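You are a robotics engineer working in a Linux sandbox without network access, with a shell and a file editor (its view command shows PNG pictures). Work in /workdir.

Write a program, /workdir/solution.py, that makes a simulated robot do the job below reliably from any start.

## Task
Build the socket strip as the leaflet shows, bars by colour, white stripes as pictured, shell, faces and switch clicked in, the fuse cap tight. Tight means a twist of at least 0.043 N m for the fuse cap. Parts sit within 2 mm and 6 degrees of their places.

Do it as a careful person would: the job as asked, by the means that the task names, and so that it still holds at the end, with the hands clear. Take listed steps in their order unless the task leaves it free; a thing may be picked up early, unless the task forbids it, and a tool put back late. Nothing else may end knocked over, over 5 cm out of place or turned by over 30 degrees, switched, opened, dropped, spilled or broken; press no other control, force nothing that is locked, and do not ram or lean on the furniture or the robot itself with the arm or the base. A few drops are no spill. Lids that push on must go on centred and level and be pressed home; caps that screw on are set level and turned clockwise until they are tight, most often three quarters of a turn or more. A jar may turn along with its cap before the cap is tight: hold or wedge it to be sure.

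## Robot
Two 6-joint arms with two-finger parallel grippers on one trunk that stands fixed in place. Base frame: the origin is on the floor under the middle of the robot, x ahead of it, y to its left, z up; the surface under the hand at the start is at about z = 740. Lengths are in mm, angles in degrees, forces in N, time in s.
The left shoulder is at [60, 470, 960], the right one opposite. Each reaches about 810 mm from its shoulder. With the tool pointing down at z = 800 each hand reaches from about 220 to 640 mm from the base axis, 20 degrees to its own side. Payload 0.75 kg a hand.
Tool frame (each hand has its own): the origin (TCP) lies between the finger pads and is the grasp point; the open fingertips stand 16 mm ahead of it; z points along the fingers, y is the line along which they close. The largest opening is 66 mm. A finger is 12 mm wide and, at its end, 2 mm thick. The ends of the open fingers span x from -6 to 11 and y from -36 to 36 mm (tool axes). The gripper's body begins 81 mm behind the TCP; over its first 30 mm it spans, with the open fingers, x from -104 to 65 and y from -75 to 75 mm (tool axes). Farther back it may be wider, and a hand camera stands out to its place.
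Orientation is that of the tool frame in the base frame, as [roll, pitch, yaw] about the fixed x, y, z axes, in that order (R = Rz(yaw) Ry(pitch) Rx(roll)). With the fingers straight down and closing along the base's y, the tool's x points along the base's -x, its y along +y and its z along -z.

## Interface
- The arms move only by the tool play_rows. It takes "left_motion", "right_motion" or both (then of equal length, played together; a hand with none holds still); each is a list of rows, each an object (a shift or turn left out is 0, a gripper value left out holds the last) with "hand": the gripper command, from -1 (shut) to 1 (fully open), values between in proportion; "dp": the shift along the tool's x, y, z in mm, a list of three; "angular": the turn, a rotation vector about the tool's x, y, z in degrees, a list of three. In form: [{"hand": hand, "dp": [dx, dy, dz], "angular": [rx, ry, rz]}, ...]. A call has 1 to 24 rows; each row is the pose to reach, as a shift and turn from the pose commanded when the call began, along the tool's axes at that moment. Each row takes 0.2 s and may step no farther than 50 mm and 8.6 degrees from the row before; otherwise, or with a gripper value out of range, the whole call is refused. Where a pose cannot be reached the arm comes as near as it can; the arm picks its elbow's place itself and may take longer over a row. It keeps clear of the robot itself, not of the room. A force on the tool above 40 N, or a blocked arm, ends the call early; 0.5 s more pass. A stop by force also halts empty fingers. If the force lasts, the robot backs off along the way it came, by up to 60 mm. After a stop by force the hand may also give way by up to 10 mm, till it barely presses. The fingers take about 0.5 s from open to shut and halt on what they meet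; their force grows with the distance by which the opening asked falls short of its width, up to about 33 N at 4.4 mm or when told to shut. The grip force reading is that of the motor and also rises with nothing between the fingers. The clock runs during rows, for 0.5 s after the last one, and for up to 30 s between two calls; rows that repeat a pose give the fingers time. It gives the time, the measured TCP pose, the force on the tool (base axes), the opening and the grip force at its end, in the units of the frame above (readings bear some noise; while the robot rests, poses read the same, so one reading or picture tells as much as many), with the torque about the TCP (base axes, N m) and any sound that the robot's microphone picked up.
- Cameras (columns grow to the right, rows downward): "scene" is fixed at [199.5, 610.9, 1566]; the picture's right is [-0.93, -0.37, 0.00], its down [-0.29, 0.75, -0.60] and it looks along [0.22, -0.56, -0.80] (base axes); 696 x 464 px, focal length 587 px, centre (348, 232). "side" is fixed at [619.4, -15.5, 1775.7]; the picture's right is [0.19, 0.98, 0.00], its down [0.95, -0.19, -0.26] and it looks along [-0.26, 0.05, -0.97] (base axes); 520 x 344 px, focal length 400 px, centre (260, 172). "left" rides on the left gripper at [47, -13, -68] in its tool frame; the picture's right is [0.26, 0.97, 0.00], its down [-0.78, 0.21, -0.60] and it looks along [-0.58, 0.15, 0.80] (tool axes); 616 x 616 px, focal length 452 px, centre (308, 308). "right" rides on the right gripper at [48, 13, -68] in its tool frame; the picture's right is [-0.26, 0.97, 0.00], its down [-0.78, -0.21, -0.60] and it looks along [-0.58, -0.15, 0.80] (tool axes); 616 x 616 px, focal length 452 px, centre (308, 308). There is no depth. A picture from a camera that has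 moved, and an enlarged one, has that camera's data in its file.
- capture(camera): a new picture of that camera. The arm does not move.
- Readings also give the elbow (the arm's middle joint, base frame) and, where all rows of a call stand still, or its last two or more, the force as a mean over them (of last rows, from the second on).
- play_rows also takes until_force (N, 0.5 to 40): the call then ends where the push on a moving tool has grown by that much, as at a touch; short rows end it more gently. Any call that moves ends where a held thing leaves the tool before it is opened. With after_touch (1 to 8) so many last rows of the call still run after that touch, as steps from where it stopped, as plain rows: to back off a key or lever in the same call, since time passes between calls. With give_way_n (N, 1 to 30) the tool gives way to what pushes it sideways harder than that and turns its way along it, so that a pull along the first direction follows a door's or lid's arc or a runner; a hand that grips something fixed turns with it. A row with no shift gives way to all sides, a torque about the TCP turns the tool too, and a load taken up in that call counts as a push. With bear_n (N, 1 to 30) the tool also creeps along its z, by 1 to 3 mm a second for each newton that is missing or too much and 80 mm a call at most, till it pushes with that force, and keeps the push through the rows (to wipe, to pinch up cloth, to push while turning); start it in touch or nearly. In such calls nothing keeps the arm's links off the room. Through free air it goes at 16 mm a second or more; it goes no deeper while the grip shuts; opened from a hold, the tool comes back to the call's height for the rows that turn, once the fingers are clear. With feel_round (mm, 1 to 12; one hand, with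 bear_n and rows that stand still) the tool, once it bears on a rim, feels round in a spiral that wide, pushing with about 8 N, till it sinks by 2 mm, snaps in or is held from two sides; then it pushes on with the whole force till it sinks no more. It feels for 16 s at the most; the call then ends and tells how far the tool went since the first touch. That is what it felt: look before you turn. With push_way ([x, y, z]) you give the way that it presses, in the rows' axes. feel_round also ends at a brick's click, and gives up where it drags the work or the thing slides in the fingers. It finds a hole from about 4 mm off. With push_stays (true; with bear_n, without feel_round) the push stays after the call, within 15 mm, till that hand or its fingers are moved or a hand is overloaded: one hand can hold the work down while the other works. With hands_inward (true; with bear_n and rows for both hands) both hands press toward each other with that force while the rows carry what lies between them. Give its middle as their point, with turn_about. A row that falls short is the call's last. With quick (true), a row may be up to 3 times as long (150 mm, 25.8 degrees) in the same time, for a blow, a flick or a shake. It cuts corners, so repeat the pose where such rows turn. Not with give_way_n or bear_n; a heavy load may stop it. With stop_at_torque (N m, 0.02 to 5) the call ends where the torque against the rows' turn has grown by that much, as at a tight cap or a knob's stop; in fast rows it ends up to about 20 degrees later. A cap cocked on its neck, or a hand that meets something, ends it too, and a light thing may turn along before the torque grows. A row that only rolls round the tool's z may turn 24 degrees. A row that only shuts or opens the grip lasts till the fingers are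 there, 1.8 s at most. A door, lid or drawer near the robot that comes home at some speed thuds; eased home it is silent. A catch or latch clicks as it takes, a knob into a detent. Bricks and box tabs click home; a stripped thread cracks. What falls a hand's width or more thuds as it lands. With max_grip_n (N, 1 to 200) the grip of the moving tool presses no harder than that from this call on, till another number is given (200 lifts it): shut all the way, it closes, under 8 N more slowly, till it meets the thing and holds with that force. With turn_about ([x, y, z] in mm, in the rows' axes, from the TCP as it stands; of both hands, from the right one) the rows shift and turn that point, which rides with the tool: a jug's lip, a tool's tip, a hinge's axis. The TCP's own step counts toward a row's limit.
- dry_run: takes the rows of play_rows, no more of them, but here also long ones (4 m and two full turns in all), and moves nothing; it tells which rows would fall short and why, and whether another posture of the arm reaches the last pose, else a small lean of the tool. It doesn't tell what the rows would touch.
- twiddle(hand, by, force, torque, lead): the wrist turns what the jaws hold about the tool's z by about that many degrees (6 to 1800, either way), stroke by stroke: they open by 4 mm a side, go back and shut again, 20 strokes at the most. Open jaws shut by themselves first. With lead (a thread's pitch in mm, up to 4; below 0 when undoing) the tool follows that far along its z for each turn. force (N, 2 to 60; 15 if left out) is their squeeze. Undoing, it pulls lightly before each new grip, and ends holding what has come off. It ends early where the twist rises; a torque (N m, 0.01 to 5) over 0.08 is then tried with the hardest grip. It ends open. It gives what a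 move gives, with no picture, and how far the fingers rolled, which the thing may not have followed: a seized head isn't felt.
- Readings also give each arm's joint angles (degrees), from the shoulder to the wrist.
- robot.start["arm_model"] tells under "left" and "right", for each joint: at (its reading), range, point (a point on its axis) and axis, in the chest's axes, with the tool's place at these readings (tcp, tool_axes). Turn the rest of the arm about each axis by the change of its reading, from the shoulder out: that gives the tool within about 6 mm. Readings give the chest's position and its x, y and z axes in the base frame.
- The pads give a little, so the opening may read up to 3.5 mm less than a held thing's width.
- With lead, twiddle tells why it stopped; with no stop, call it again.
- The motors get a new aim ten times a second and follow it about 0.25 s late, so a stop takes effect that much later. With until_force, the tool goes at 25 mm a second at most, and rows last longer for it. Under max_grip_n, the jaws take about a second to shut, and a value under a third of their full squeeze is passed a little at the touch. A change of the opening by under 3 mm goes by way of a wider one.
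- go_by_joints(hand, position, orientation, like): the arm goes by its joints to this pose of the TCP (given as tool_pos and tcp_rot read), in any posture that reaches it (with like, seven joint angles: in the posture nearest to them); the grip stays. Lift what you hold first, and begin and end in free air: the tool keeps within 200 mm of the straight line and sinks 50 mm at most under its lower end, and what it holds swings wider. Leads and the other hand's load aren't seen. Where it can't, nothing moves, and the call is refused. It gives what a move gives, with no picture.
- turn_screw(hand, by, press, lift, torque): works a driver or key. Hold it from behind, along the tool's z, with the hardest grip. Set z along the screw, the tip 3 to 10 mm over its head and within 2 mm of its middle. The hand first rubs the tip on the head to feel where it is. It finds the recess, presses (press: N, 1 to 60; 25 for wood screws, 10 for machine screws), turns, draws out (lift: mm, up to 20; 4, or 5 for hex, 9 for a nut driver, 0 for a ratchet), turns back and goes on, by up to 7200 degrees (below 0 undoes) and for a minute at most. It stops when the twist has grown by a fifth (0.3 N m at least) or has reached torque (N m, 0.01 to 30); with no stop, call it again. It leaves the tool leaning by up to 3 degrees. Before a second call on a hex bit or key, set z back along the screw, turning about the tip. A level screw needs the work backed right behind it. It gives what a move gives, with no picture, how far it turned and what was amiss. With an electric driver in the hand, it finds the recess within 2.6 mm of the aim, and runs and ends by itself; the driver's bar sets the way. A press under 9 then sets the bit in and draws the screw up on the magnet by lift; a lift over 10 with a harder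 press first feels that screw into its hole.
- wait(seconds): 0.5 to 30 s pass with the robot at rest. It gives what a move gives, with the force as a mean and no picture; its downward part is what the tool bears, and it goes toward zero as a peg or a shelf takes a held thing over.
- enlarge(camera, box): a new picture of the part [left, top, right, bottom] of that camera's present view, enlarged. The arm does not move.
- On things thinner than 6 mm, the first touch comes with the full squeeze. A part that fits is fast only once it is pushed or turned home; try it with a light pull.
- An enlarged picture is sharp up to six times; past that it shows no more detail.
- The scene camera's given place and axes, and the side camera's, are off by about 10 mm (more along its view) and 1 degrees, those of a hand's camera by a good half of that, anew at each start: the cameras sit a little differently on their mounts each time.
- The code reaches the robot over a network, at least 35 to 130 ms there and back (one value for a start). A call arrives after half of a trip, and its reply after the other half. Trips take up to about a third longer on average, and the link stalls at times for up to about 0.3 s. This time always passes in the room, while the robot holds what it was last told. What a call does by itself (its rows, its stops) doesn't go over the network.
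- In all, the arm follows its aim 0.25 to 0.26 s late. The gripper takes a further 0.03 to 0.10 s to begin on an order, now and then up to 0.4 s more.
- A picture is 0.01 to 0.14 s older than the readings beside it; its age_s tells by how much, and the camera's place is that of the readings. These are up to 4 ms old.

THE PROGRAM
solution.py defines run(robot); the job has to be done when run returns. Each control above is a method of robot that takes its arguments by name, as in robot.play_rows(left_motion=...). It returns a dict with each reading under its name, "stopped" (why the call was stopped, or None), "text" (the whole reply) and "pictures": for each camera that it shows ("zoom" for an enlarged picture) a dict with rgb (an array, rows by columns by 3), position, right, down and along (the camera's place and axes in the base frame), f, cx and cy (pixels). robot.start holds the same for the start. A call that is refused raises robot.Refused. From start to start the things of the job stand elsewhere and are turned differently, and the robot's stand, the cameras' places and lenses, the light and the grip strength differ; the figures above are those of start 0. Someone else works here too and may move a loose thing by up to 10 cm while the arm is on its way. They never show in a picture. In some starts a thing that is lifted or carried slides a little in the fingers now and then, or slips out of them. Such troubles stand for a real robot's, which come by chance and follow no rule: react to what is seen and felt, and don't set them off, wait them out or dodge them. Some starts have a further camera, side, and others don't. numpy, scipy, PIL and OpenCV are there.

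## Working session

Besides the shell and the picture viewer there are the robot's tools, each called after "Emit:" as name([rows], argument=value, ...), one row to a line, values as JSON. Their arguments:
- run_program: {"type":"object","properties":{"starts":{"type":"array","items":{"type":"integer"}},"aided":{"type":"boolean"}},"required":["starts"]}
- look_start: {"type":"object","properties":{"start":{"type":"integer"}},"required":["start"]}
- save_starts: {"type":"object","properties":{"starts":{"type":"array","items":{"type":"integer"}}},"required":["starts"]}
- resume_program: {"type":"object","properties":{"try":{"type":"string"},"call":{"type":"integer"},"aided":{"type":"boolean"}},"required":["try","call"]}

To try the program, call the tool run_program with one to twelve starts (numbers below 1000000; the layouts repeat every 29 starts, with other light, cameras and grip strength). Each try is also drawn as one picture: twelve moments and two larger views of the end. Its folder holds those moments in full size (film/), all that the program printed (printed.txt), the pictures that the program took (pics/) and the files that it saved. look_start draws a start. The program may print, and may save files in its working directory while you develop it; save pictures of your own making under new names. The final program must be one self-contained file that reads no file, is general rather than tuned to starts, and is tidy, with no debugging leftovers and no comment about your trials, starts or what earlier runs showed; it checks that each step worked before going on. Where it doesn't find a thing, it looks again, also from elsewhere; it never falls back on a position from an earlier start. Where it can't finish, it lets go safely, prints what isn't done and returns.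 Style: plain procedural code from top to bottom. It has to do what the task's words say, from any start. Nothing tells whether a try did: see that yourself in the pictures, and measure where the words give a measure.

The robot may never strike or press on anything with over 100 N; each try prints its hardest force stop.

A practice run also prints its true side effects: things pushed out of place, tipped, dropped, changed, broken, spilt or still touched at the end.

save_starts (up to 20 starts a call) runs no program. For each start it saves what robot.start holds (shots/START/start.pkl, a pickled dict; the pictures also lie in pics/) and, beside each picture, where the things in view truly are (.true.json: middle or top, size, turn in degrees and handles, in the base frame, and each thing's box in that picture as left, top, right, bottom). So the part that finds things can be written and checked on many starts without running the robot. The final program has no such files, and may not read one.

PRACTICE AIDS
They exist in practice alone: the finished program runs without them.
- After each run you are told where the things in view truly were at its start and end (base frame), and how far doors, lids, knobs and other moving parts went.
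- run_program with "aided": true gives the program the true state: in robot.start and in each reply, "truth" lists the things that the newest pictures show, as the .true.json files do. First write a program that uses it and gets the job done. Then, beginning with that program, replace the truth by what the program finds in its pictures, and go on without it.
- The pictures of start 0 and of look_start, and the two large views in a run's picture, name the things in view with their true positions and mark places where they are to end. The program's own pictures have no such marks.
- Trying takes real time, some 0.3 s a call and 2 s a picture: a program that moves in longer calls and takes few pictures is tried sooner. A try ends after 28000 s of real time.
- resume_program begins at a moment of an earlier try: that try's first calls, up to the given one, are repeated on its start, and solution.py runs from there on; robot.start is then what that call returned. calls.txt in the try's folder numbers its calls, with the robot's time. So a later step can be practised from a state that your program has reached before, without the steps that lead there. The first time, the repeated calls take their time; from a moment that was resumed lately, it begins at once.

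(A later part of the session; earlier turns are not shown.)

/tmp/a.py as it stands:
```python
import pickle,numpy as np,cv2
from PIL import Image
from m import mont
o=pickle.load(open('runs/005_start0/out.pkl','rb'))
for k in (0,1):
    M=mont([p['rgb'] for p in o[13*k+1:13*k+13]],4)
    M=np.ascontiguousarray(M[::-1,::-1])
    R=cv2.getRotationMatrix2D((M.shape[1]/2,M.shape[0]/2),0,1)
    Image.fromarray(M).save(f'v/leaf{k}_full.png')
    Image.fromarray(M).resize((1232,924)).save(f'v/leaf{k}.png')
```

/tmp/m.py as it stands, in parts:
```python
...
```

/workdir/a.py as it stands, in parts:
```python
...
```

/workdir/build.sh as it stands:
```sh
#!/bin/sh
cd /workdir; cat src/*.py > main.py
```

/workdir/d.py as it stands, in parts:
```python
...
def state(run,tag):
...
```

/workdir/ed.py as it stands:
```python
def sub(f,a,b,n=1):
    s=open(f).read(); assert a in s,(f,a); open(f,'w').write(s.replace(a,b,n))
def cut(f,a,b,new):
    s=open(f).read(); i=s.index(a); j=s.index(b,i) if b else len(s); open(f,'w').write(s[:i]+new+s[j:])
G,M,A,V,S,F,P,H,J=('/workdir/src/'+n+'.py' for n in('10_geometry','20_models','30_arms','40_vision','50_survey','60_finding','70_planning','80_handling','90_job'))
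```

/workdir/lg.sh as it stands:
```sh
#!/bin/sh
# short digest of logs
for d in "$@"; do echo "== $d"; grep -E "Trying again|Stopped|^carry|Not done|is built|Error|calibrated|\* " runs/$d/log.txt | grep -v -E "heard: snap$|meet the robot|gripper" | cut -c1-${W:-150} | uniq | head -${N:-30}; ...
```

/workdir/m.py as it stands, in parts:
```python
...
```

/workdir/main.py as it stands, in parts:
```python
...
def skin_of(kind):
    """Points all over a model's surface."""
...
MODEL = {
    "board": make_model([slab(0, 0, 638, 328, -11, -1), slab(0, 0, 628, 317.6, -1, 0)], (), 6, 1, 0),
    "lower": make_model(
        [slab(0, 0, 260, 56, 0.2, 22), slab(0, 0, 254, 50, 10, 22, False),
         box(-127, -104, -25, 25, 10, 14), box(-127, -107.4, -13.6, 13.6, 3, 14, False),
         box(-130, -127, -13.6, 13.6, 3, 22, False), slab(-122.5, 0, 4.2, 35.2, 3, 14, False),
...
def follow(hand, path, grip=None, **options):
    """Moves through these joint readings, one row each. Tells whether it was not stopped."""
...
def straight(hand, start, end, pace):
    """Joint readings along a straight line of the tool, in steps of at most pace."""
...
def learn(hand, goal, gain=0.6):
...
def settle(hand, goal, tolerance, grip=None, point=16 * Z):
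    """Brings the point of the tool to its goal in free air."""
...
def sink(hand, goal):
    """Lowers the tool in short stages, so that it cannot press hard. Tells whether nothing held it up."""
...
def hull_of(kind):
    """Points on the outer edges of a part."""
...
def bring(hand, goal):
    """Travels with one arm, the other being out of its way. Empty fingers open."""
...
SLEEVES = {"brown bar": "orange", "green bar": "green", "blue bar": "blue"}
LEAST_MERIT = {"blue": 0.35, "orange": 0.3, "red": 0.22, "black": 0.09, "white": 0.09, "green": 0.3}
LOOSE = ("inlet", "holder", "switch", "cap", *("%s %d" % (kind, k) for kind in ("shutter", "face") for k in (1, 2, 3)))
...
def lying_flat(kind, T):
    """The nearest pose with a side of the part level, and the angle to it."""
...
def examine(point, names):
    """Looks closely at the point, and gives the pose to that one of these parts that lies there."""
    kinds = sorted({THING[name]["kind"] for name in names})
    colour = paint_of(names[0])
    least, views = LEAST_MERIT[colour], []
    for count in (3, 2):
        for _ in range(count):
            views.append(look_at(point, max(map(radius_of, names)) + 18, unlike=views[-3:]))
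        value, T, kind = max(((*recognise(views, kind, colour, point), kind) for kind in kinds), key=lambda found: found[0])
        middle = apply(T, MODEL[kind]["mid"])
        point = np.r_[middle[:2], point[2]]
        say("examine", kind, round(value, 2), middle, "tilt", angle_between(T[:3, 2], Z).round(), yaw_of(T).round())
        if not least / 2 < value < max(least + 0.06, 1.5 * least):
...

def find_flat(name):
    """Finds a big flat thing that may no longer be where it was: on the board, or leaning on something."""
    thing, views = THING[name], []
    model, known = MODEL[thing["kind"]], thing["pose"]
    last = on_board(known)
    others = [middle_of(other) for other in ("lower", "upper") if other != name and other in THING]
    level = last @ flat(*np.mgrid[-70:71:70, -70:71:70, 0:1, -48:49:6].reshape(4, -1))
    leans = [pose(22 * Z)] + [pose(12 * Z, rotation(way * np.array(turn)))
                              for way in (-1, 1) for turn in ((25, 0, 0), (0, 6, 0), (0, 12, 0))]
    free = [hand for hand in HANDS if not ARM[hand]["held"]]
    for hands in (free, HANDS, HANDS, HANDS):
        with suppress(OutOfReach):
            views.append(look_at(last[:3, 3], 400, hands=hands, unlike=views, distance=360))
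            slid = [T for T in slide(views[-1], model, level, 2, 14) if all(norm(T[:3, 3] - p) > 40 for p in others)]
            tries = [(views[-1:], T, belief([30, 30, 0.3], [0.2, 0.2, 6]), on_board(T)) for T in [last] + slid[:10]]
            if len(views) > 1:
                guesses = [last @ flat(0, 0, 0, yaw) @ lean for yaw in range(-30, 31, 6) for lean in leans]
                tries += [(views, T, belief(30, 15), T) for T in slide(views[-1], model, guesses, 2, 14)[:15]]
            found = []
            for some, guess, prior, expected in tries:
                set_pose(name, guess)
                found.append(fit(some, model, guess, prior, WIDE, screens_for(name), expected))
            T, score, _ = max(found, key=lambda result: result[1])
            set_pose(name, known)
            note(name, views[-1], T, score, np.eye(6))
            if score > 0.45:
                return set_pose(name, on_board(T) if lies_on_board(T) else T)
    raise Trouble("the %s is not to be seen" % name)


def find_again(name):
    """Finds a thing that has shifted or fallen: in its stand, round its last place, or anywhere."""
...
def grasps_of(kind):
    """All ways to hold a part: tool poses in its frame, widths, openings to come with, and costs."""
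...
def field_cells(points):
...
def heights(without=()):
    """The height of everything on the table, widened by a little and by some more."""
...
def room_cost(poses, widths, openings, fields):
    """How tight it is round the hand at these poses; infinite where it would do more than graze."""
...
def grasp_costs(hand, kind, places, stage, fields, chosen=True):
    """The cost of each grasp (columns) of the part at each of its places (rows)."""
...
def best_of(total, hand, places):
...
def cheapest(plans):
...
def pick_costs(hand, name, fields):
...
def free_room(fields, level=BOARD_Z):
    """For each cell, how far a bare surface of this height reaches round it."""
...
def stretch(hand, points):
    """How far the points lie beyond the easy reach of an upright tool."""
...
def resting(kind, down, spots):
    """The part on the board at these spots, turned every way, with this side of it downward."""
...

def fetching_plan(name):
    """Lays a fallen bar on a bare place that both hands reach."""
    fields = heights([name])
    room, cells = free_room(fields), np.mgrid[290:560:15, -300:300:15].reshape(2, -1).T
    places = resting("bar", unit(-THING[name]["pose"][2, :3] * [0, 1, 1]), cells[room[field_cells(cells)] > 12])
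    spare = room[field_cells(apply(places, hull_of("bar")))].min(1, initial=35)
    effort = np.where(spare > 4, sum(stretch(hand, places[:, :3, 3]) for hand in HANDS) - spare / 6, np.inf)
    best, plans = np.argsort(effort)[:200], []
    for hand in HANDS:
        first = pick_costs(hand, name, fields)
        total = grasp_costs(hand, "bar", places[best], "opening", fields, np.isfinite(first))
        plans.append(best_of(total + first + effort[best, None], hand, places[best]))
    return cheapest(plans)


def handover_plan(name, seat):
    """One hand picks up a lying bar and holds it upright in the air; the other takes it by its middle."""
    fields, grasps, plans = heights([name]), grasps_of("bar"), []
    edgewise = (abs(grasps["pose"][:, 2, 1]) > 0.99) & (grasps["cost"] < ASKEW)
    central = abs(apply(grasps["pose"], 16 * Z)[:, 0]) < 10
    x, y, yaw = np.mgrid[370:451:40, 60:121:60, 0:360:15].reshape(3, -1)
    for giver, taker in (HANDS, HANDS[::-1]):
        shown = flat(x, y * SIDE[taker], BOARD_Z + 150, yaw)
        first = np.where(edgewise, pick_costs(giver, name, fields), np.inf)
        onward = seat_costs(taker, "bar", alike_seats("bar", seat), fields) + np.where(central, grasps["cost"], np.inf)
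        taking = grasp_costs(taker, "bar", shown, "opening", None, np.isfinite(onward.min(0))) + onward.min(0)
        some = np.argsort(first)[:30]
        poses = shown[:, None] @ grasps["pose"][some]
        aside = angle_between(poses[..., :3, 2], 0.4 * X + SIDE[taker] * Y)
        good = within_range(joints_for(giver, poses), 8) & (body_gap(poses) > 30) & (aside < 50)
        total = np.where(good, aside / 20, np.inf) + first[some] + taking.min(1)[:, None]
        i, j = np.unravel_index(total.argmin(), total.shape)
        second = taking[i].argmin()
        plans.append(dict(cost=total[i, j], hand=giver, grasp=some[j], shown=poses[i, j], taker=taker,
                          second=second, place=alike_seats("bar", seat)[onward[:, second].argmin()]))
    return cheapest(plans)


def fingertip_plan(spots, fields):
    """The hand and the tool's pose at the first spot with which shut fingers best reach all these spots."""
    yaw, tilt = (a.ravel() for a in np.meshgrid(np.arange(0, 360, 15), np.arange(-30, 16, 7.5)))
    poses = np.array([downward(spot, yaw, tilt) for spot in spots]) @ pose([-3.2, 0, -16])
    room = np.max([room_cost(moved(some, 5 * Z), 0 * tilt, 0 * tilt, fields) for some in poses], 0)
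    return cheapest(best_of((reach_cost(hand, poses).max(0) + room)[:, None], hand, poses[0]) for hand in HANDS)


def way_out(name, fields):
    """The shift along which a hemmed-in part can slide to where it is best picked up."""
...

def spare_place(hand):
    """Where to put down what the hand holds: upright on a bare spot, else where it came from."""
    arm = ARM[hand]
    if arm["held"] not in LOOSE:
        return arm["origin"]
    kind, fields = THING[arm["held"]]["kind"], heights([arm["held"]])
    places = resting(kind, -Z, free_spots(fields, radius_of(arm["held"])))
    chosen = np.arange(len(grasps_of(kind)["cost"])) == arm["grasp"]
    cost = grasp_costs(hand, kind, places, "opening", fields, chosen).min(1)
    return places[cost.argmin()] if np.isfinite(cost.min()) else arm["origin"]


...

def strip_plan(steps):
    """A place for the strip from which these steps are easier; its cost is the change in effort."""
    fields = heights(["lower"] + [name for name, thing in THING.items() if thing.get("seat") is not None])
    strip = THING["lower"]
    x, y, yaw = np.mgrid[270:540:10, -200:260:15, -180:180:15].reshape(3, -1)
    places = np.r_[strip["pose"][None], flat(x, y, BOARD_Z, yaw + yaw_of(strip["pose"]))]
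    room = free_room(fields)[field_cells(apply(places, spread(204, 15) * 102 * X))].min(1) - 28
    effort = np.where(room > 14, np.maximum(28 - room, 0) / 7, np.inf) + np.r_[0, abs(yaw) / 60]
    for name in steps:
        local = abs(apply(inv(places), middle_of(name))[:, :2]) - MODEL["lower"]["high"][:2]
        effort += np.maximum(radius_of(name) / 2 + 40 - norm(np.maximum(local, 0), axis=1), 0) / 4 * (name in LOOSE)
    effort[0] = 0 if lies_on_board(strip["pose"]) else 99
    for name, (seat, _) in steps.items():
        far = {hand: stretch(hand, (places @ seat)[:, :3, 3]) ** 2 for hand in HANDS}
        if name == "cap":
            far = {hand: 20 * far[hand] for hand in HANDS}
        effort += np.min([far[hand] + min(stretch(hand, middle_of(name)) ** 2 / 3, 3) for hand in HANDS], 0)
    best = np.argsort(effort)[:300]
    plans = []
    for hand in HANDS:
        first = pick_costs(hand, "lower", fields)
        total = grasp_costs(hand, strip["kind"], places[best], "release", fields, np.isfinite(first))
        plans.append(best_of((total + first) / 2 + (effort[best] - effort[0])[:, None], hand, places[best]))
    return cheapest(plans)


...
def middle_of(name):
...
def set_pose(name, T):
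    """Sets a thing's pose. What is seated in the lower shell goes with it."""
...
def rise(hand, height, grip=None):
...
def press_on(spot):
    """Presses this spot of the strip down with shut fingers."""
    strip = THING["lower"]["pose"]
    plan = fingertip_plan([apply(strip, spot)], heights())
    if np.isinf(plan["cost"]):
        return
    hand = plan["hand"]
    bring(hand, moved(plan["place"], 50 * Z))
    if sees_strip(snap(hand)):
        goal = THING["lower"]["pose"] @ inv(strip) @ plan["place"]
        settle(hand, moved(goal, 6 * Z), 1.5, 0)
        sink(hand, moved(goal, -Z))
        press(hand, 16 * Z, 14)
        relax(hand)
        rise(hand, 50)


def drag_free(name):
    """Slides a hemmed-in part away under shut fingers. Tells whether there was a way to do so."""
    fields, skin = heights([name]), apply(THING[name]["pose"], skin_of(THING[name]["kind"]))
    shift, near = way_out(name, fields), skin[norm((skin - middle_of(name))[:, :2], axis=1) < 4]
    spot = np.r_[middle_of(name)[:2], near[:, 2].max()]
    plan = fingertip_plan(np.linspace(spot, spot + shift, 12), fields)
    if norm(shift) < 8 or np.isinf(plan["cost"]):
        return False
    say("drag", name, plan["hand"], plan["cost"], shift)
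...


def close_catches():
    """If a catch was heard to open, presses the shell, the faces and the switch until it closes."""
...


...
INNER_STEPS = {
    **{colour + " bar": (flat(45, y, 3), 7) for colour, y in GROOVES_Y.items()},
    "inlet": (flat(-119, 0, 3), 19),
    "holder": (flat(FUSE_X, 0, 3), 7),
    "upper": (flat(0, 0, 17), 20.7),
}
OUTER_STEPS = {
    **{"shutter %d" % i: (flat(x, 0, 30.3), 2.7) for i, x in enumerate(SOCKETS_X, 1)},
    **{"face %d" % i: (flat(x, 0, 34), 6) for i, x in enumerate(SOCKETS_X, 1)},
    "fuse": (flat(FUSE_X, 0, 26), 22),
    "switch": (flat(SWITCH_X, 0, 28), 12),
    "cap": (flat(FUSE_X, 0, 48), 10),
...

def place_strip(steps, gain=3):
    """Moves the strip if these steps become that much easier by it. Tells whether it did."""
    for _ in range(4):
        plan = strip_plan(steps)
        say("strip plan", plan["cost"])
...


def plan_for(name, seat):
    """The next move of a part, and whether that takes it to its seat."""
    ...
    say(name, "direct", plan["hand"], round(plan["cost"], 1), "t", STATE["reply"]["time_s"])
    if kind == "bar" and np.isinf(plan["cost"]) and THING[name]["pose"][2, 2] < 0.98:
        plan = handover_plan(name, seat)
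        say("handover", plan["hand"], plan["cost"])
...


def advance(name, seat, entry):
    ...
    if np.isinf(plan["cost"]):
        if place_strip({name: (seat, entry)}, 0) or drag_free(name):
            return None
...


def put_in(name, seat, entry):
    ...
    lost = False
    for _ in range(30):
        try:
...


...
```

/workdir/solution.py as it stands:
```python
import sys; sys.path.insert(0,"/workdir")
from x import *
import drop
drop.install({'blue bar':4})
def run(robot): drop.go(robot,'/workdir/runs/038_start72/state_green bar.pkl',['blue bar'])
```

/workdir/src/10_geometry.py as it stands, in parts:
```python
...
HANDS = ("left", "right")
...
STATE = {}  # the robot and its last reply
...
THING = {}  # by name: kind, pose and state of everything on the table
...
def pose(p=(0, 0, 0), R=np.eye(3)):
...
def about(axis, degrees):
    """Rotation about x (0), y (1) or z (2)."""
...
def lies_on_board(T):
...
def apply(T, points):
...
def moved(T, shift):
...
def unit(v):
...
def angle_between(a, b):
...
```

```bash
cd /workdir; export OPENBLAS_NUM_THREADS=1; python - <<'E'
from ed import *
sub(P,'''room_cost(moved(some, 5 * Z), 0 * tilt''','''room_cost(some, 0 * tilt''')
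sub(P,'''def spare_place(hand):''','''def shoving_plan(name):
    """Where shut fingers come down behind a hemmed-in part, and how far they push it along."""
    fields, middle = heights([name]), middle_of(name)
    shift = way_out(name, fields)
    ahead, plans = unit(shift), [dict(cost=np.inf)]
    aside = np.cross(Z, ahead)
    skin = apply(THING[name]["pose"], skin_of(THING[name]["kind"])) - middle
    level = skin[:, 2].min() + 2.2
    for side in (0, -3, 3, -6, 6):
        line = skin[(abs(skin @ aside - side) < 2) & (skin[:, 2] > level)]
        if len(line) and norm(shift) > 8:
            start = middle + side * aside + ((line @ ahead).min() - 11) * ahead + level * Z
            plan = fingertip_plan(np.linspace(start, start + shift + 8 * ahead, 12), fields)
            plans.append(dict(plan, cost=plan["cost"] + abs(side) / 3, way=shift + 8 * ahead))
    return cheapest(plans)


def spare_place(hand):''')
sub(H,'plan = fingertip_plan([apply(strip, spot)], heights())','plan = fingertip_plan([apply(strip, spot + 5 * Z)], heights())')
sub(H,'''        settle(hand, moved(goal, 6 * Z), 1.5, 0)
        sink(hand, moved(goal, -Z))
''','''        settle(hand, goal, 1.5, 0)
        sink(hand, moved(goal, -6 * Z))
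''')
cut(H,'def drag_free','def close_catches','''def shove_free(name):
    """Pushes a hemmed-in part to where it has more room. Tells whether there was a way to do so."""
    plan = shoving_plan(name)
    if np.isinf(plan["cost"]):
        return False
    hand, goal = plan["hand"], plan["place"]
    say("shove", name, hand, plan["cost"], plan["way"], goal[:3, 3])
    bring(hand, moved(goal, 55 * Z))
    settle(hand, moved(goal, 25 * Z), 1.5, 0)
    if sink(hand, goal):
        learn(hand, goal)
        follow(hand, straight(hand, goal, moved(goal, plan["way"]), 3))
        set_pose(name, moved(THING[name]["pose"], plan["way"]))
    rise(hand, 55)
    find_again(name)
    return True


''')
sub(J,'if place_strip({name: (seat, entry)}, 0) or drag_free(name):','if place_strip({name: (seat, entry)}, 0, strip_in_the_way(name)) or shove_free(name):')
sub(J,'def place_strip(steps, gain=3):\n    """Moves the strip if these steps become that much easier by it. Tells whether it did."""','def place_strip(steps, gain=3, must=False):\n    """Moves the strip if it must go, or these steps become that much easier. Tells whether it did."""')
sub(J,'plan = strip_plan(steps)','plan = strip_plan(steps, must)')
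sub(P,'''def strip_plan(steps):''','''def strip_names():
    return ["lower"] + [name for name, thing in THING.items() if thing.get("seat") is not None]


def strip_in_the_way(name):
    """Whether a part that lies beside the strip could be gripped much better without it."""
    costs = [min(pick_costs(hand, name, fields).min() for hand in HANDS)
             for fields in (heights([name]), heights([name] + strip_names()))]
    local = apply(inv(THING["lower"]["pose"]), middle_of(name))
    return costs[1] + 3 < costs[0] and (abs(local) > MODEL["lower"]["high"])[:2].any()


def strip_plan(steps, must):''')
sub(P,'''    fields = heights(["lower"] + [name for name, thing in THING.items() if thing.get("seat") is not None])
    strip = THING["lower"]
''','''    strip, fields = THING["lower"], heights(strip_names())
''')
sub(P,'''    effort[0] = 0 if lies_on_board(strip["pose"]) else 99
''','''    effort[0] = 0 if lies_on_board(strip["pose"]) and not must else 99
''')
sub(P,'''    best = np.argsort(effort)[:300]
''','''    best = np.argsort(effort[1:])[:300] + 1
''')
cut(P,'def fetching_plan','def handover_plan','''def fetching_plan(name):
    """Puts a fallen bar on a bare place that both hands reach: upright, flat, or so that it topples."""
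    fields, down = heights([name]), -THING[name]["pose"][2, :3]
    room, cells = free_room(fields), np.mgrid[290:560:15, -300:300:15].reshape(2, -1).T
    roll = 0 if down[2] < -0.9 else 158 if down[2] > 0.7 else 90
    places = resting("bar", about(0, np.copysign(roll, down[1])) @ -Z, cells[room[field_cells(cells)] > 12])
    spare = room[field_cells(apply(places, hull_of("bar")))].min(1, initial=30)
    effort = np.where(spare > 4, sum(stretch(hand, places[:, :3, 3]) for hand in HANDS) - spare / 3, np.inf)
    best, plans = np.argsort(effort)[:200], []
    for hand in HANDS:
        first = pick_costs(hand, name, fields)
        total = grasp_costs(hand, "bar", places[best], "opening", fields, np.isfinite(first))
        plans.append(best_of(total + first + effort[best, None], hand, places[best]))
    return cheapest(plans)


''')
sub(J,'''    if kind == "bar" and np.isinf(plan["cost"]) and THING[name]["pose"][2, 2] < 0.98:
''','''    if kind == "bar" and np.isinf(plan["cost"]) and not in_rack(name):
''')
sub(F,'''def find_flat(name):''','''def in_rack(name):
    local = inv(THING["rack"]["pose"]) @ THING[name]["pose"]
    return local[2, 2] > 0.99 and (abs(local[:3, 3]) < [10, 40, 5]).all()


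def find_flat(name):''')
sub(F,'''LEAST_MERIT = {"blue": 0.35, "orange": 0.3, "red": 0.22, "black": 0.09, "white": 0.09, "green": 0.3}''','''LEAST_MERIT = {"face": 0.35, "shutter": 0.3, "bar": 0.27, "switch": 0.22}''')
sub(F,'least, views = LEAST_MERIT[colour], []','least, views = LEAST_MERIT.get(kinds[0], 0.09), []')
sub(J,'for _ in range(30):','for _ in range(20):')
E
grep -n "def unit" -A3 src/10_geometry.py; ./build.sh; cat > t1.py <<'E'
from d import *
main.say=lambda *a:None
R='038_start72'; state(R,'green bar'); STATE['reply']={'time_s':0}; n='blue bar'; L=THING['lower']['pose']
for mid,yaw,roll in (((458,9.5,753.4),91,90),((458,9.5,753.4),91,-90),((486.9,89.6,761.9),73,0),((475,93.8,753.7),73,90),((500,-118,762),105,180),((460.4,11.2,765.5),81,117),((363.9,-45,753.4),90,90)):
    T=pose(mid,about(2,yaw)@about(0,roll)); T=moved(T,np.array(mid)-apply(T,MODEL['bar']['mid'])); THING[n]['pose']=T; set_pose('lower',L); print(mid,roll,end=': '); t=time.time()
    for k in range(6):
        plan,final=plan_for(n,INNER_STEPS[n][0])
        if np.isinf(plan['cost']):
            p=strip_plan({n:INNER_STEPS[n]},strip_in_the_way(n))
            if p['cost']<0: print('strip',p['place'][:2,3],end=' '); set_pose('lower',p['place']); continue
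            p=shoving_plan(n); print('shove',round(p['cost'],1),p.get('way'),end=' ')
            if np.isinf(p['cost']): break
            THING[n]['pose']=moved(THING[n]['pose'],p['way']); continue
        print('handover' if 'taker' in plan else 'direct' if final else 'fetch',plan['hand'][0],round(plan['cost'],1),end=' ')
        if final: break
        T=plan['place']; print(T[:2,3],angle_between(T[:3,2],Z).round(),end=' ')
        if T[2,2]<-.8: T=T@pose(22*Z,about(0,np.copysign(68,-T[2,1])*-1))@pose(-22*Z); T=lying_flat('bar',T)[0]; T=moved(T,Z*(751-apply(T,hull_of('bar'))[:,2].min())); print(angle_between(T[:3,2],Z).round(),end=' ')
        THING[n]['pose']=T
    print(round(time.time()-t))
E
python t1.py
```

```text
102:def unit(v):
103-    return v / np.maximum(norm(v, axis=-1, keepdims=True), 1e-9)
104-
105-
(458, 9.5, 753.4) 90: shove inf None 5
(458, 9.5, 753.4) -90: fetch r 7.7 [ 496. -120.] 90.0 handover r 8.3 1
(486.9, 89.6, 761.9) 0: strip [530.  70.] direct r 7.4 1
(475, 93.8, 753.7) 90: fetch l 26.2 [ 489.37 -107.85] 90.0 handover r 7.6 1
(500, -118, 762) 180: fetch r 2.1 [ 480.88 -120.  ] 158.0 90.0 handover r 8.3 2
(460.4, 11.2, 765.5) 117: strip [520. -65.] strip [ 520. -110.] handover l 9.5 4
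(363.9, -45, 753.4) 90: fetch r 4.0 [ 474. -120.] 90.0 handover r 7.6 1
```

```bash
cd /workdir; export OPENBLAS_NUM_THREADS=1; python - <<'E'
from ed import *
cut(P,'def shoving_plan','def spare_place','''def shoving_plan(name):
    """Where shut fingers come down behind a piece of a hemmed-in part, and how far they push it along."""
    fields, middle = heights([name]), middle_of(name)
    shift = way_out(name, fields)
    axes = about(2, np.degrees(np.arctan2(shift[1], shift[0])))
    skin = (apply(THING[name]["pose"], skin_of(THING[name]["kind"])) - middle) @ axes
    level = skin[:, 2].min() + 2.2
    skin, plans = skin[skin[:, 2] > level, :2], [dict(cost=np.inf)]
    for along, aside in np.mgrid[-90:60:3, -9:10:3].reshape(2, -1).T:
        ahead = skin[abs(skin[:, 1] - aside) < 2.5, 0] - along
        if norm(shift) > 8 and 7 < ahead[ahead > -7].min(initial=99) < 11:
            start, way = middle + axes @ [along, aside, level], shift + 6 * axes[:, 0]
            plan = fingertip_plan(np.linspace(start, start + way, 12), fields)
            plans.append(dict(plan, cost=plan["cost"] + abs(aside) / 3, way=way))
    return cheapest(plans)


''')
E
./build.sh; python t1.py | head -1; cat > t2.py <<'E'
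from d import *
state('039_start70','upper'); STATE['reply']={'time_s':0}
print(THING['shutter 1']['pose'][:3,3]); p=shoving_plan('shutter 1'); print(p)
E
python t2.py; python plan.py 0 8 12 13 19 25 2>&1 | tail
```

```text
(458, 9.5, 753.4) 90: shove 2.9 [  -0. -150.    0.] handover r 7.6 6
[ 460.04 -265.75  753.  ]
{'cost': inf}
0 <low l -7 t0> <low l -7 t0> <shu r 0 t0> <fac r 1 t0> <fac r 2 t0> fuL3 <swi r 3 t0> <cap r 0 t0> 35
8 <low l -4 t0> inL3 <hol r 2 t0> <low l -26 t0> <shu r 29 t0> 10
12 <low l -7 t0> <low l -10 t0> <shu r 31 t90> <shu r 7 t19> <fac r 3 t0> fuL3 swR4 <cap r 0 t0> 24
13 <low l -7 t0> hoL3 <low l -8 t0> <shu r 0 t0> <shu r 12 t19> <fac r 1 t0> <fac r 1 t0> fuL3 <swi l 6 t0> <cap r 0 t0> 44
19 <hol l 9 t64> <hol l 3 t0> <low l -5 t0> <shu r 3 t0> <shu r 0 t0> <fac r 1 t0> <fac r 1 t0> <fac r 1 t0> swL3 <cap r 0 t0> 47
25 <low l -10 t0> inL4 <hol r 5 t0> <low l -21 t0> <shu r 16 t39> <fac r 2 t0> 12
```

```bash
cd /workdir; printf 'import sys; sys.path.insert(0,"/workdir")\nfrom x import *\n' > solution.py
```

```text
(no output)
```

Emit:
run_program(starts=[66,71,77,78])

```text
start 66: the program ran to its end; ended at 1135 s after 596 calls; force stops 0; side effects: none; picture: runs/041_start66/film.png
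truly, at the start (base frame, mm): lower shell middle [496.0, -35.0, 762.0], turned 85.0 degrees; brown contact bar middle [359.0, 187.0, 764.0], turned -90.0 degrees; green contact bar middle [394.0, 187.0, 764.0], turned -90.0 degrees; blue contact bar middle [429.0, 187.0, 764.0], turned -90.0 degrees; power inlet middle [588.0, 86.0, 763.0], turned 122.0 degrees; fuse holder middle [571.0, -40.0, 773.0], turned 74.0 degrees; ceramic fuse middle [357.0, -200.0, 769.0], turned -90.0 degrees; safety shutter middle [288.0, -227.0, 746.0], turned 156.0 degrees; safety shutter middle [658.0, -72.0, 746.0], turned -97.0 degrees; safety shutter middle [356.0, -48.0, 757.0], turned 8.0 degrees; upper shell middle [414.0, -30.0, 762.0], turned -90.0 degrees; switch button middle [413.0, -210.0, 763.0], turned 130.0 degrees; fuse cap middle [384.0, -268.0, 758.0], turned 87.0 degrees; socket face middle [499.0, -210.0, 758.0], turned -90.0 degrees; socket face middle [498.0, -372.0, 754.0], turned -37.0 degrees; socket face middle [573.0, -229.0, 758.0], turned -136.0 degrees
truly, at the end (base frame, mm): lower shell middle [431.0, -46.0, 762.0], turned 129.0 degrees; brown contact bar middle [413.0, -3.0, 765.0], turned -51.0 degrees; green contact bar middle [402.0, -11.0, 765.0], turned 129.0 degrees; blue contact bar middle [392.0, -21.0, 765.0], turned -51.0 degrees; power inlet middle [506.0, -139.0, 766.0], turned 129.0 degrees; fuse holder middle [483.0, -111.0, 776.0], turned -141.0 degrees; ceramic fuse middle [357.0, -200.0, 769.0], turned -90.0 degrees; safety shutter middle [288.0, -227.0, 746.0], turned 156.0 degrees; safety shutter middle [708.0, -56.0, 746.0], turned 77.0 degrees; safety shutter middle [435.0, -50.0, 788.0], turned 129.0 degrees; upper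 shell middle [431.0, -46.0, 780.0], turned 129.0 degrees; switch button middle [413.0, -210.0, 763.0], turned 130.0 degrees; fuse cap middle [384.0, -268.0, 758.0], turned 87.0 degrees; socket face middle [499.0, -210.0, 758.0], turned -90.0 degrees; socket face middle [498.0, -373.0, 754.0], turned -37.0 degrees; socket face middle [573.0, -229.0, 758.0], turned -136.0 degrees
Not done: shutter 2, shutter 3, face 1,

start 71: the program ran to its end; ended at 1638 s after 895 calls; force stops 0; side effects: none; picture: runs/041_start71/film.png
truly, at the start (base frame, mm): lower shell middle [509.0, 70.0, 762.0], turned -90.0 degrees; brown contact bar middle [359.0, 287.0, 764.0], turned -90.0 degrees; green contact bar middle [394.0, 287.0, 764.0], turned -90.0 degrees; blue contact bar middle [429.0, 287.0, 764.0], turned -90.0 degrees; power inlet middle [581.0, 181.0, 763.0], turned 83.0 degrees; fuse holder middle [620.0, 140.0, 773.0], turned -141.0 degrees; ceramic fuse middle [357.0, -100.0, 769.0], turned -90.0 degrees; safety shutter middle [650.0, -205.0, 752.0], turned -7.0 degrees; safety shutter middle [597.0, -204.0, 757.0], turned 64.0 degrees; safety shutter middle [400.0, -103.0, 757.0], turned 163.0 degrees; upper shell middle [414.0, 70.0, 762.0], turned -90.0 degrees; switch button middle [302.0, -96.0, 751.0], turned -87.0 degrees; fuse cap middle [303.0, -218.0, 747.0], turned 113.0 degrees; socket face middle [499.0, -110.0, 758.0], turned -90.0 degrees; socket face middle [548.0, -334.0, 749.0], turned -50.0 degrees; socket face middle [584.0, -152.0, 758.0], turned -90.0 degrees
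truly, at the end (base frame, mm): lower shell middle [379.0, 68.0, 762.0], turned -106.0 degrees; brown contact bar middle [352.0, 29.0, 765.0], turned 74.0 degrees; green contact bar middle [366.0, 26.0, 765.0], turned 74.0 degrees; blue contact bar middle [379.0, 22.0, 765.0], turned -106.0 degrees; power inlet middle [413.0, 182.0, 766.0], turned -106.0 degrees; fuse holder middle [402.0, 147.0, 776.0], turned 70.0 degrees; ceramic fuse middle [402.0, 147.0, 793.0], turned -84.0 degrees; safety shutter middle [381.0, 73.0, 788.0], turned 74.0 degrees; safety shutter middle [367.0, 25.0, 788.0], turned -106.0 degrees; upper shell middle [379.0, 68.0, 780.0], turned -106.0 degrees; switch button middle [394.0, 118.0, 792.0], turned 152.0 degrees; fuse cap middle [402.0, 147.0, 807.0], turned 103.0 degrees; socket face middle [381.0, 73.0, 793.0], turned -106.0 degrees; socket face middle [353.0, -23.0, 793.0], turned -106.0 degrees; socket face middle [367.0, 25.0, 793.0], turned -106.0 degrees; card tray left front ear middle [377.0, -440.0, 741.0], turned to -0.0 degrees (shut 90.0, open 0.0)
truly, parts that move: card tray left front ear turns from 90 (shut) to 0 (open) degrees: -0 at the start, -0 to -0 on the way, -0 at the end
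The socket strip is built.

start 77: the program ran to its end; ended at 1645 s after 869 calls; force stops 0; side effects: none; picture: runs/041_start77/film.png
truly, at the start (base frame, mm): lower shell middle [509.0, 120.0, 762.0], turned -90.0 degrees; brown contact bar middle [359.0, 337.0, 764.0], turned -90.0 degrees; green contact bar middle [394.0, 337.0, 764.0], turned -90.0 degrees; blue contact bar middle [429.0, 337.0, 764.0], turned -90.0 degrees; power inlet middle [590.0, 260.0, 763.0], turned 78.0 degrees; fuse holder middle [662.0, 129.0, 763.0], turned 55.0 degrees; ceramic fuse middle [357.0, -50.0, 769.0], turned -90.0 degrees; safety shutter middle [362.0, 12.0, 757.0], turned -108.0 degrees; safety shutter middle [565.0, -7.0, 757.0], turned -157.0 degrees; safety shutter middle [578.0, -247.0, 746.0], turned -81.0 degrees; upper shell middle [414.0, 120.0, 762.0], turned -90.0 degrees; switch button middle [435.0, -53.0, 763.0], turned 41.0 degrees; fuse cap middle [288.0, -224.0, 747.0], turned 123.0 degrees; socket face middle [499.0, -60.0, 758.0], turned -90.0 degrees; socket face middle [483.0, -130.0, 758.0], turned -138.0 degrees; socket face middle [584.0, -102.0, 758.0], turned -90.0 degrees
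truly, at the end (base frame, mm): lower shell middle [472.0, 127.0, 762.0], turned -106.0 degrees; brown contact bar middle [447.0, 87.0, 765.0], turned -106.0 degrees; green contact bar middle [459.0, 84.0, 765.0], turned -105.0 degrees; blue contact bar middle [473.0, 80.0, 765.0], turned 75.0 degrees; power inlet middle [504.0, 242.0, 766.0], turned -105.0 degrees; fuse holder middle [494.0, 206.0, 776.0], turned 161.0 degrees; ceramic fuse middle [493.0, 206.0, 793.0], turned 43.0 degrees; safety shutter middle [460.0, 84.0, 788.0], turned 74.0 degrees; safety shutter middle [473.0, 132.0, 788.0], turned 74.0 degrees; safety shutter middle [447.0, 36.0, 788.0], turned -106.0 degrees; upper shell middle [472.0, 127.0, 780.0], turned -106.0 degrees; switch button middle [486.0, 177.0, 792.0], turned 131.0 degrees; fuse cap middle [494.0, 206.0, 807.0], turned -36.0 degrees; socket face middle [460.0, 84.0, 793.0], turned -106.0 degrees; socket face middle [446.0, 36.0, 793.0], turned -106.0 degrees; socket face middle [473.0, 132.0, 793.0], turned -106.0 degrees
truly, parts that move: card tray front wall turns from 90 (shut) to 0 (open) degrees: 0 at the start, 0 to 0 on the way, 0 at the end; card tray left front ear turns from 90 (shut) to 0 (open) degrees: 0 at the start, 0 to 0 on the way, 0 at the end; card tray left inner wall turns from 90 (shut) to 0 (open) degrees: 0 at the start, 0 to 0 on the way, 0 at the end; card tray left wall top turns from 90 (shut) to 0 (open) degrees: 0 at the start, 0 to 0 on the way, 0 at the end; card tray left outer wall turns from 90 (shut) to 0 (open) degrees: 0 at the start, 0 to 0 on the way, 0 at the end
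The socket strip is built.

start 78: the program ran to its end; ended at 1713 s after 914 calls; force stops 0; side effects: none; picture: runs/041_start78/film.png
truly, at the start (base frame, mm): lower shell middle [509.0, -30.0, 762.0], turned -90.0 degrees; brown contact bar middle [359.0, 187.0, 764.0], turned -90.0 degrees; green contact bar middle [394.0, 187.0, 764.0], turned -90.0 degrees; blue contact bar middle [429.0, 187.0, 764.0], turned -90.0 degrees; power inlet middle [545.0, 151.0, 763.0], turned -65.0 degrees; fuse holder middle [608.0, -15.0, 773.0], turned 158.0 degrees; ceramic fuse middle [357.0, -200.0, 769.0], turned -90.0 degrees; safety shutter middle [565.0, -333.0, 757.0], turned 132.0 degrees; safety shutter middle [504.0, -363.0, 751.0], turned 142.0 degrees; safety shutter middle [634.0, -263.0, 757.0], turned -28.0 degrees; upper shell middle [383.0, -34.0, 762.0], turned -99.0 degrees; switch button middle [292.0, -335.0, 752.0], turned -91.0 degrees; fuse cap middle [298.0, -293.0, 747.0], turned -105.0 degrees; socket face middle [453.0, -212.0, 758.0], turned -144.0 degrees; socket face middle [450.0, -327.0, 758.0], turned 100.0 degrees; socket face middle [584.0, -252.0, 758.0], turned -90.0 degrees
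truly, at the end (base frame, mm): lower shell middle [442.0, -63.0, 762.0], turned -45.0 degrees; brown contact bar middle [464.0, -104.0, 765.0], turned 135.0 degrees; green contact bar middle [474.0, -95.0, 765.0], turned 135.0 degrees; blue contact bar middle [485.0, -85.0, 765.0], turned -45.0 degrees; power inlet middle [359.0, 21.0, 766.0], turned -44.0 degrees; fuse holder middle [385.0, -5.0, 776.0], turned -49.0 degrees; ceramic fuse middle [385.0, -5.0, 793.0], turned -94.0 degrees; safety shutter middle [510.0, -130.0, 788.0], turned 135.0 degrees; safety shutter middle [439.0, -60.0, 788.0], turned -45.0 degrees; safety shutter middle [474.0, -94.0, 788.0], turned -45.0 degrees; upper shell middle [442.0, -63.0, 780.0], turned -45.0 degrees; switch button middle [406.0, -26.0, 792.0], turned -49.0 degrees; fuse cap middle [385.0, -5.0, 807.0], turned -155.0 degrees; socket face middle [474.0, -95.0, 793.0], turned -45.0 degrees; socket face middle [509.0, -130.0, 793.0], turned -45.0 degrees; socket face middle [439.0, -60.0, 793.0], turned -45.0 degrees
The socket strip is built.
```

```bash
cd /workdir; W=130 ./lg.sh 041_start66 041_start71 041_start77 041_start78; sed -n '/dump shutter 1/,$p' runs/041_start66/log.txt | cut -c1-150 | head -90
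```

```text
== 041_start66
calibrated [10, 16] 35
carry lower left -3.9 [520. 145. 751.] 69.0 tilt 0.0
carry holder right 2.3 [350.  10. 751.] 45.0 tilt 0.0
carry lower left -25.6 [430. -35. 751.] 129.0 tilt 0.0
carry shutter 2 right 21.0 [350. -40. 751.] 150.0 tilt 0.0
Trying again: the fingers did not close on the shutter 2
carry lower right -0.1 [430. -50. 751.] 129.0 tilt 0.0
carry lower right -0.0 [430. -50. 751.] 129.0 tilt 0.0
Trying again: no grip takes the shutter 2 to its seat
Stopped: the shutter 2 could not be put in
Not done: shutter 2, shutter 3, face 1, face 2, face 3, fuse, switch, cap
== 041_start71
calibrated [17, 12] 33
carry lower left -6.4 [500. 235. 751.] -90.0 tilt 0.0
Trying again: the upper is not where it was
carry lower left -8.2 [380.  70. 751.] -105.0 tilt 0.0
carry shutter 3 right 12.5 [429.7 -42.1 754.9] -105.0 tilt 19.0
Trying again: the face 3 does not go in
carry switch right 7.4 [432.1 -88.  759.2] -8.0 tilt 78.0
carry switch right 4.5 [470.  90. 751.] 60.0 tilt 0.0
carry cap right 1.6 [440.  20. 751.] 45.0 tilt 0.0
The socket strip is built.
== 041_start77
calibrated [15, 12] 33
Trying again: the blue bar slipped from the fingers
Trying again: the blue bar does not go in
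carry holder left 9.2 [521.2 327.  763.3] 114.0 tilt 65.0
carry holder left 6.8 [510. 310. 751.] 150.0 tilt 0.0
carry lower left -5.3 [470. 130. 751.] -105.0 tilt 0.0
carry shutter 1 right 3.1 [360.  80. 751.] -90.0 tilt 0.0
carry face 1 right 1.3 [360.  20. 751.] -60.0 tilt 0.0
carry face 2 right 0.5 [360.  20. 751.] 30.0 tilt 0.0
carry face 3 right 0.7 [360.  20. 751.] 75.0 tilt 0.0
carry cap right 0.0 [360.  20. 751.] 165.0 tilt 0.0
The socket strip is built.
== 041_start78
calibrated [13, 15] 34
carry lower left -11.4 [500. 130. 751.] -90.0 tilt 0.0
carry inlet left 3.4 [570. 240. 751.] 0.0 tilt 0.0
carry holder right 4.4 [340.  40. 751.] 105.0 tilt 0.0
carry lower left -27.9 [440. -65. 751.] -45.0 tilt 0.0
The socket strip is built.
dump shutter 1 t 774.8
shutter 2 direct left inf t 774.8
carry shutter 2 right 21.0 [350. -40. 751.] 150.0 tilt 0.0
  [89] sight_part shutter 2 0.37 [-1.5  0.  -1. ] [-0.  -0.2 -0.3] sd [0.3 0.1 0.3]
   at grasp [-0. -0. -0.] 19
   closed 0.0 16.0 [ 0.5 -0.1  0.3]
Trying again: the fingers did not close on the shutter 2
examine shutter 0.55 [705.6 -64.9 745.9] tilt 0.0 77.0
  [90] find_parts shutter 2 0.55 [0. 0. 0.] [ 0. -0.  0.] sd [1. 1. 1.]
shutter 2 direct left inf t 830.5
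strip plan -0.09134124689214307
carry lower right -0.1 [430. -50. 751.] 129.0 tilt 0.0
  [91] sight_part lower 0.70 [0.  0.7 0.1] [-0.2  0.1 -0. ] sd [0.1 0.1 0.2]
   at grasp [ 0.  -0.1 -0. ] 10
   closed 55.6 56.0 [-0.1  0.1 -0.2]
  [92] pick lower 0.50 [ 0.7  0.4 -0.2] [ 0.2  0.  -0.1] sd [1. 1. 1.]
   in hand 0.5 0.59 change 0.7 [-0.2 -0.1  0.4] [-0.1 -0.1 -0. ]
  [93] set_down lower 0.59 [ 0.1 -0.1 -0.2] [-0.1 -0.1  0. ] sd [1. 1. 1.]
  [94] sees_strip lower 0.69 [0.1 0.3 0.4] [-0.1  0.   0.1] sd [0.1 0.1 0.2]
shutter 2 direct left inf t 858.6
strip plan -0.010209232873393148
carry lower right -0.0 [430. -50. 751.] 129.0 tilt 0.0
  [95] sight_part lower 0.71 [-0.   0.3  0.1] [-0.2  0.2 -0. ] sd [0.1 0.1 0.2]
   at grasp [-0.1 -0.3 -0.5] 10
   closed 55.6 56.0 [0.4 0.3 0.6]
  [96] pick lower 0.52 [0.6 0.8 0.1] [ 0.2 -0.1 -0. ] sd [1. 1. 1.]
   in hand 0.52 0.59 change 0.6 [-0.2 -0.1  0.3] [ 0.1 -0.1 -0.1]
  [97] set_down lower 0.59 [ 0.5  0.1 -0.2] [-0.2  0.   0.1] sd [1. 1. 1.]
  [98] sees_strip lower 0.71 [0.9 0.1 0.1] [ 0.   0.1 -0. ] sd [0.1 0.1 0.2]
shutter 2 direct left inf t 886.7
strip plan -0.004144596405520229
carry lower right -0.0 [430. -50. 751.] 129.0 tilt 0.0
  [99] sight_part lower 0.71 [ 0.1  0.1 -0.1] [-0.   0.1 -0. ] sd [0.1 0.1 0.2]
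   at grasp [ 0.2 -0.4 -0.6] 10
   closed 55.4 56.0 [-0.3 -0.1  0.5]
  [100] pick lower 0.58 [-0.   0.3 -0. ] [ 0.1 -0.1 -0. ] sd [1. 1. 1.]
   in hand 0.58 0.59 change 0.3 [-0.1 -0.   0.2] [-0. -0. -0.]
  [101] set_down lower 0.59 [ 0.3 -0.   0.3] [-0.  -0.1  0. ] sd [1. 1. 1.]
  [102] sees_strip lower 0.70 [-0.6 -1.8  0.1] [-0.   0.  -0.2] sd [0.1 0.1 0.2]
shutter 2 direct left inf t 913.8
strip plan 0.012094114671126643
Trying again: no grip takes the shutter 2 to its seat
examine shutter 0.56 [705.9 -64.9 745.8] tilt 0.0 77.0
  [103] find_parts shutter 2 0.56 [0. 0. 0.] [ 0.  0. -0.] sd [1. 1. 1.]
shutter 2 direct left inf t 947.4
strip plan 0.012094114671126643
Trying again: no grip takes the shutter 2 to its seat
examine shutter 0.53 [705.6 -65.  745.9] tilt 0.0 77.0
  [104] find_parts shutter 2 0.53 [0. 0. 0.] [ 0.  0. -0.] sd [1. 1. 1.]
shutter 2 direct left inf t 976.6
strip plan 0.012094114671126643
Trying again: no grip takes the shutter 2 to its seat
examine shutter 0.55 [705.9 -64.9 745.7] tilt 0.0 77.0
  [105] find_parts shutter 2 0.55 [0. 0. 0.] [ 0. -0. -0.] sd [1. 1. 1.]
shutter 2 direct left inf t 1006.1
strip plan 0.012094114671126643
Trying again: no grip takes the shutter 2 to its seat
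examine shutter 0.54 [705.5 -65.  746.2] tilt 0.0 77.0
  [106] find_parts shutter 2 0.54 [0. 0. 0.] [ 0. -0.  0.] sd [1. 1. 1.]
shutter 2 direct left inf t 1035.5
strip plan 0.012094114671126643
Trying again: no grip takes the shutter 2 to its seat
examine shutter 0.55 [705.6 -64.9 745.9] tilt 0.0 77.0
  [107] find_parts shutter 2 0.55 [0. 0. 0.] [-0.  0. -0.] sd [1. 1. 1.]
shutter 2 direct left inf t 1065.3
strip plan 0.012094114671126643
Trying again: no grip takes the shutter 2 to its seat
examine shutter 0.55 [706.9 -64.9 745.1] tilt 0.0 77.0
  [108] find_parts shutter 2 0.55 [0. 0. 0.] [-0. -0. -0.] sd [1. 1. 1.]
shutter 2 direct left inf t 1095.1
strip plan 0.012094114671126643
Trying again: no grip takes the shutter 2 to its seat
examine shutter 0.55 [705.8 -65.  745.9] tilt 0.0 77.0
  [109] find_parts shutter 2 0.55 [0. 0. 0.] [-0.  0.  0.] sd [1. 1. 1.]
shutter 2 direct left inf t 1124.4
strip plan 0.012094114671126643
Trying again: no grip takes the shutter 2 to its seat
Stopped: the shutter 2 could not be put in
Not done: shutter 2, shutter 3, face 1, face 2, face 3, fuse, switch, cap
```

```bash
cd /workdir; export OPENBLAS_NUM_THREADS=1; cat > t2.py <<'E'
from d import *
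main.say=lambda *a:None
state('041_start66','shutter 1'); STATE['reply']={'time_s':0}; n='shutter 2'; g=grasps_of('shutter'); T=THING[n]['pose']
p,f=plan_for(n,OUTER_STEPS[n][0]); G=g['pose'][p['grasp']]; print(p['cost'],'closing in part',G[:3,1],'tip',apply(G,16*Z),'tool dir',(T@G)[:3,2])
c=pick_costs('right',n,heights([n])); a=np.round(np.degrees(np.arctan2(g['pose'][:,1,1],g['pose'][:,0,1])))%180
for x in np.unique(a): k=np.where(a==x,c,np.inf).argmin(); print(x,round(float(np.where(a==x,c,np.inf).min()),1),apply(g['pose'][k],16*Z),angle_between(g['pose'][k][:3,2],-Z).round())
E
python t2.py; g(){ grep -B$3 -A$4 "$2" runs/$1/log.txt | grep -v "looks_seated" | cut -c1-120; echo ------; }; g 041_start71 "face 3 does not go" 62 16 | awk 'NR<26 || NR>58'
```

```text
21.001537 closing in part [0.87 0.5  0.  ] tip [ 1.66 -2.88 12.7 ] tool dir [ 0.65  0.27 -0.71]
0.0 inf [3.2 0.  6. ] 0.0
15.0 inf [3.2 0.  6. ] 0.0
30.0 15.1 [ 1.66 -2.88 12.7 ] 45.0
45.0 inf [3.2 0.  6. ] 0.0
60.0 inf [3.2 0.  6. ] 0.0
75.0 inf [3.2 0.  6. ] 0.0
90.0 inf [3.2 0.  6. ] 0.0
105.0 inf [3.2 0.  6. ] 0.0
120.0 inf [3.2 0.  6. ] 0.0
135.0 inf [3.2 0.  6. ] 0.0
150.0 inf [3.2 0.  6. ] 0.0
165.0 inf [3.2 0.  6. ] 0.0
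   peck [0. 0. 0.] [0.6 0.1 1.6] [0.7 0.6 1.6]
      * heard: snap
   press 8 [366.3  19.3 810.5] [-0.2  1.6 11.3]
dump face 2 t 933.4
face 3 direct right 0.2 t 933.4
  [104] sight_part face 3 0.39 [-0.2 -0.2 -0.2] [-0.7  1.6 -0.6] sd [0.1 0.1 0.3]
   at grasp [ 0.6 -0.5  1.6] 20
   closed 45.4 46.0 [ 0.1 -0.4 -2.6]
  [105] pick face 3 0.37 [-0.7 -0.3  0.1] [-0.6  0.5 -0.3] sd [1. 1. 1.]
   in hand 0.37 0.41 change 0.8 [-0.1  0.   0.3] [-0.9 -0.  -0.3]
  [106] insert face 3 0.41 [-0.5 -0.2  0.3] [0.2 0.8 0.4] sd [1. 1. 1.]
  [107] sees_strip lower 0.73 [-0.9 -0.8  0.1] [-0. -0.  0.] sd [0.2 0.1 0.2]
   peck [0. 0. 0.] [1.3 0.4 5.8] [-1.6 -3.   7. ]
   peck [-0.2 -0.1 -0. ] [-0.5  0.3  2.4] [1.  1.1 1.9]
   press 8 [355.1 -19.8 806.9] [ 2.6  2.3 13.4]
   swung [355.  -20.1 806.9] [ 0.6  0.1 13. ]
   press 14 [355.  -20.1 806.7] [-1.1 -2.1 21.7]
   swung [355.  -19.9 806.6] [ 1.1  0.5 21.7]
   press 20 [354.9 -19.9 806.5] [-1.8 -1.7 25.6]
   in hand 0.37 0.41 change 0.7 [-0.1  0.   0.2] [-0.9 -0.4 -0.3]
  [108] insert face 3 0.41 [-0.2 -0.1  0.3] [0.5 0.6 0.2] sd [1. 1. 1.]
  [109] sees_strip lower 0.73 [0.1 0.1 0. ] [-0.  -0.  -0.1] sd [0.2 0.1 0.2]
   peck [0. 0. 0.] [-1.5 -0.6  5.9] [-0.8 -2.9  6.1]
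   peck [ 0.2  0.1 -0. ] [0.2 1.6 5.8] [-0.5  0.2  6.7]
   peck [0. 0. 0.] [0.2 0.4 1.9] [1.2 1.4 1.4]
   swung [353.2 -21.4 807. ] [ 0.1  0.  13.7]
   press 14 [353.2 -21.4 806.8] [ 0.  -1.6 21. ]
   swung [353.1 -21.5 806.6] [-0.6 -1.9 21.5]
   press 20 [353.1 -21.4 806.5] [-0.3 -1.8 26. ]
Trying again: the face 3 does not go in
   in hand 0.37 0.43 change 0.8 [-0.1  0.   0.1] [-0.9 -0.7 -0.3]
  [116] set_down face 3 0.43 [ 0.1 -0.4 -0.1] [-0.8  0.5  0.4] sd [1. 1. 1.]
examine face 0.87 [441.9 -58.1 758.4] tilt 0.0 1.0
  [117] find_parts face 3 0.87 [0. 0. 0.] [-0.  0. -0.] sd [1. 1. 1.]
face 3 direct right 0.7 t 1151.3
  [118] sight_part face 3 0.52 [-0.  -0.1  0.4] [-0.  -0.4  0. ] sd [0.1 0.1 0.2]
   at grasp [ 1.2 -0.5  1.2] 20
   closed 45.1 46.0 [-0.4  0.  -1.5]
  [119] pick face 3 0.44 [0.8 0.3 0.1] [0.3 0.  0.2] sd [1. 1. 1.]
   in hand 0.44 0.59 change 0.6 [-0.1 -0.1  0.4] [ 0.1 -0.4  0. ]
  [120] insert face 3 0.59 [ 0.2 -0.1 -0.5] [-0.3  0.2 -0. ] sd [1. 1. 1.]
  [121] sees_strip lower 0.58 [ 0.2 -0.7 -0.2] [ 0.1 -0.1 -0.1] sd [0.6 0.2 1.5]
   peck [0. 0. 0.] [ 0.7 -0.5  2.2] [-0.7 -1.4  1.5]
      * heard: snap
   press 8 [352.3 -26.3 807.7] [-0.9  1.8 10.9]
dump face 3 t 1200.3
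------
```

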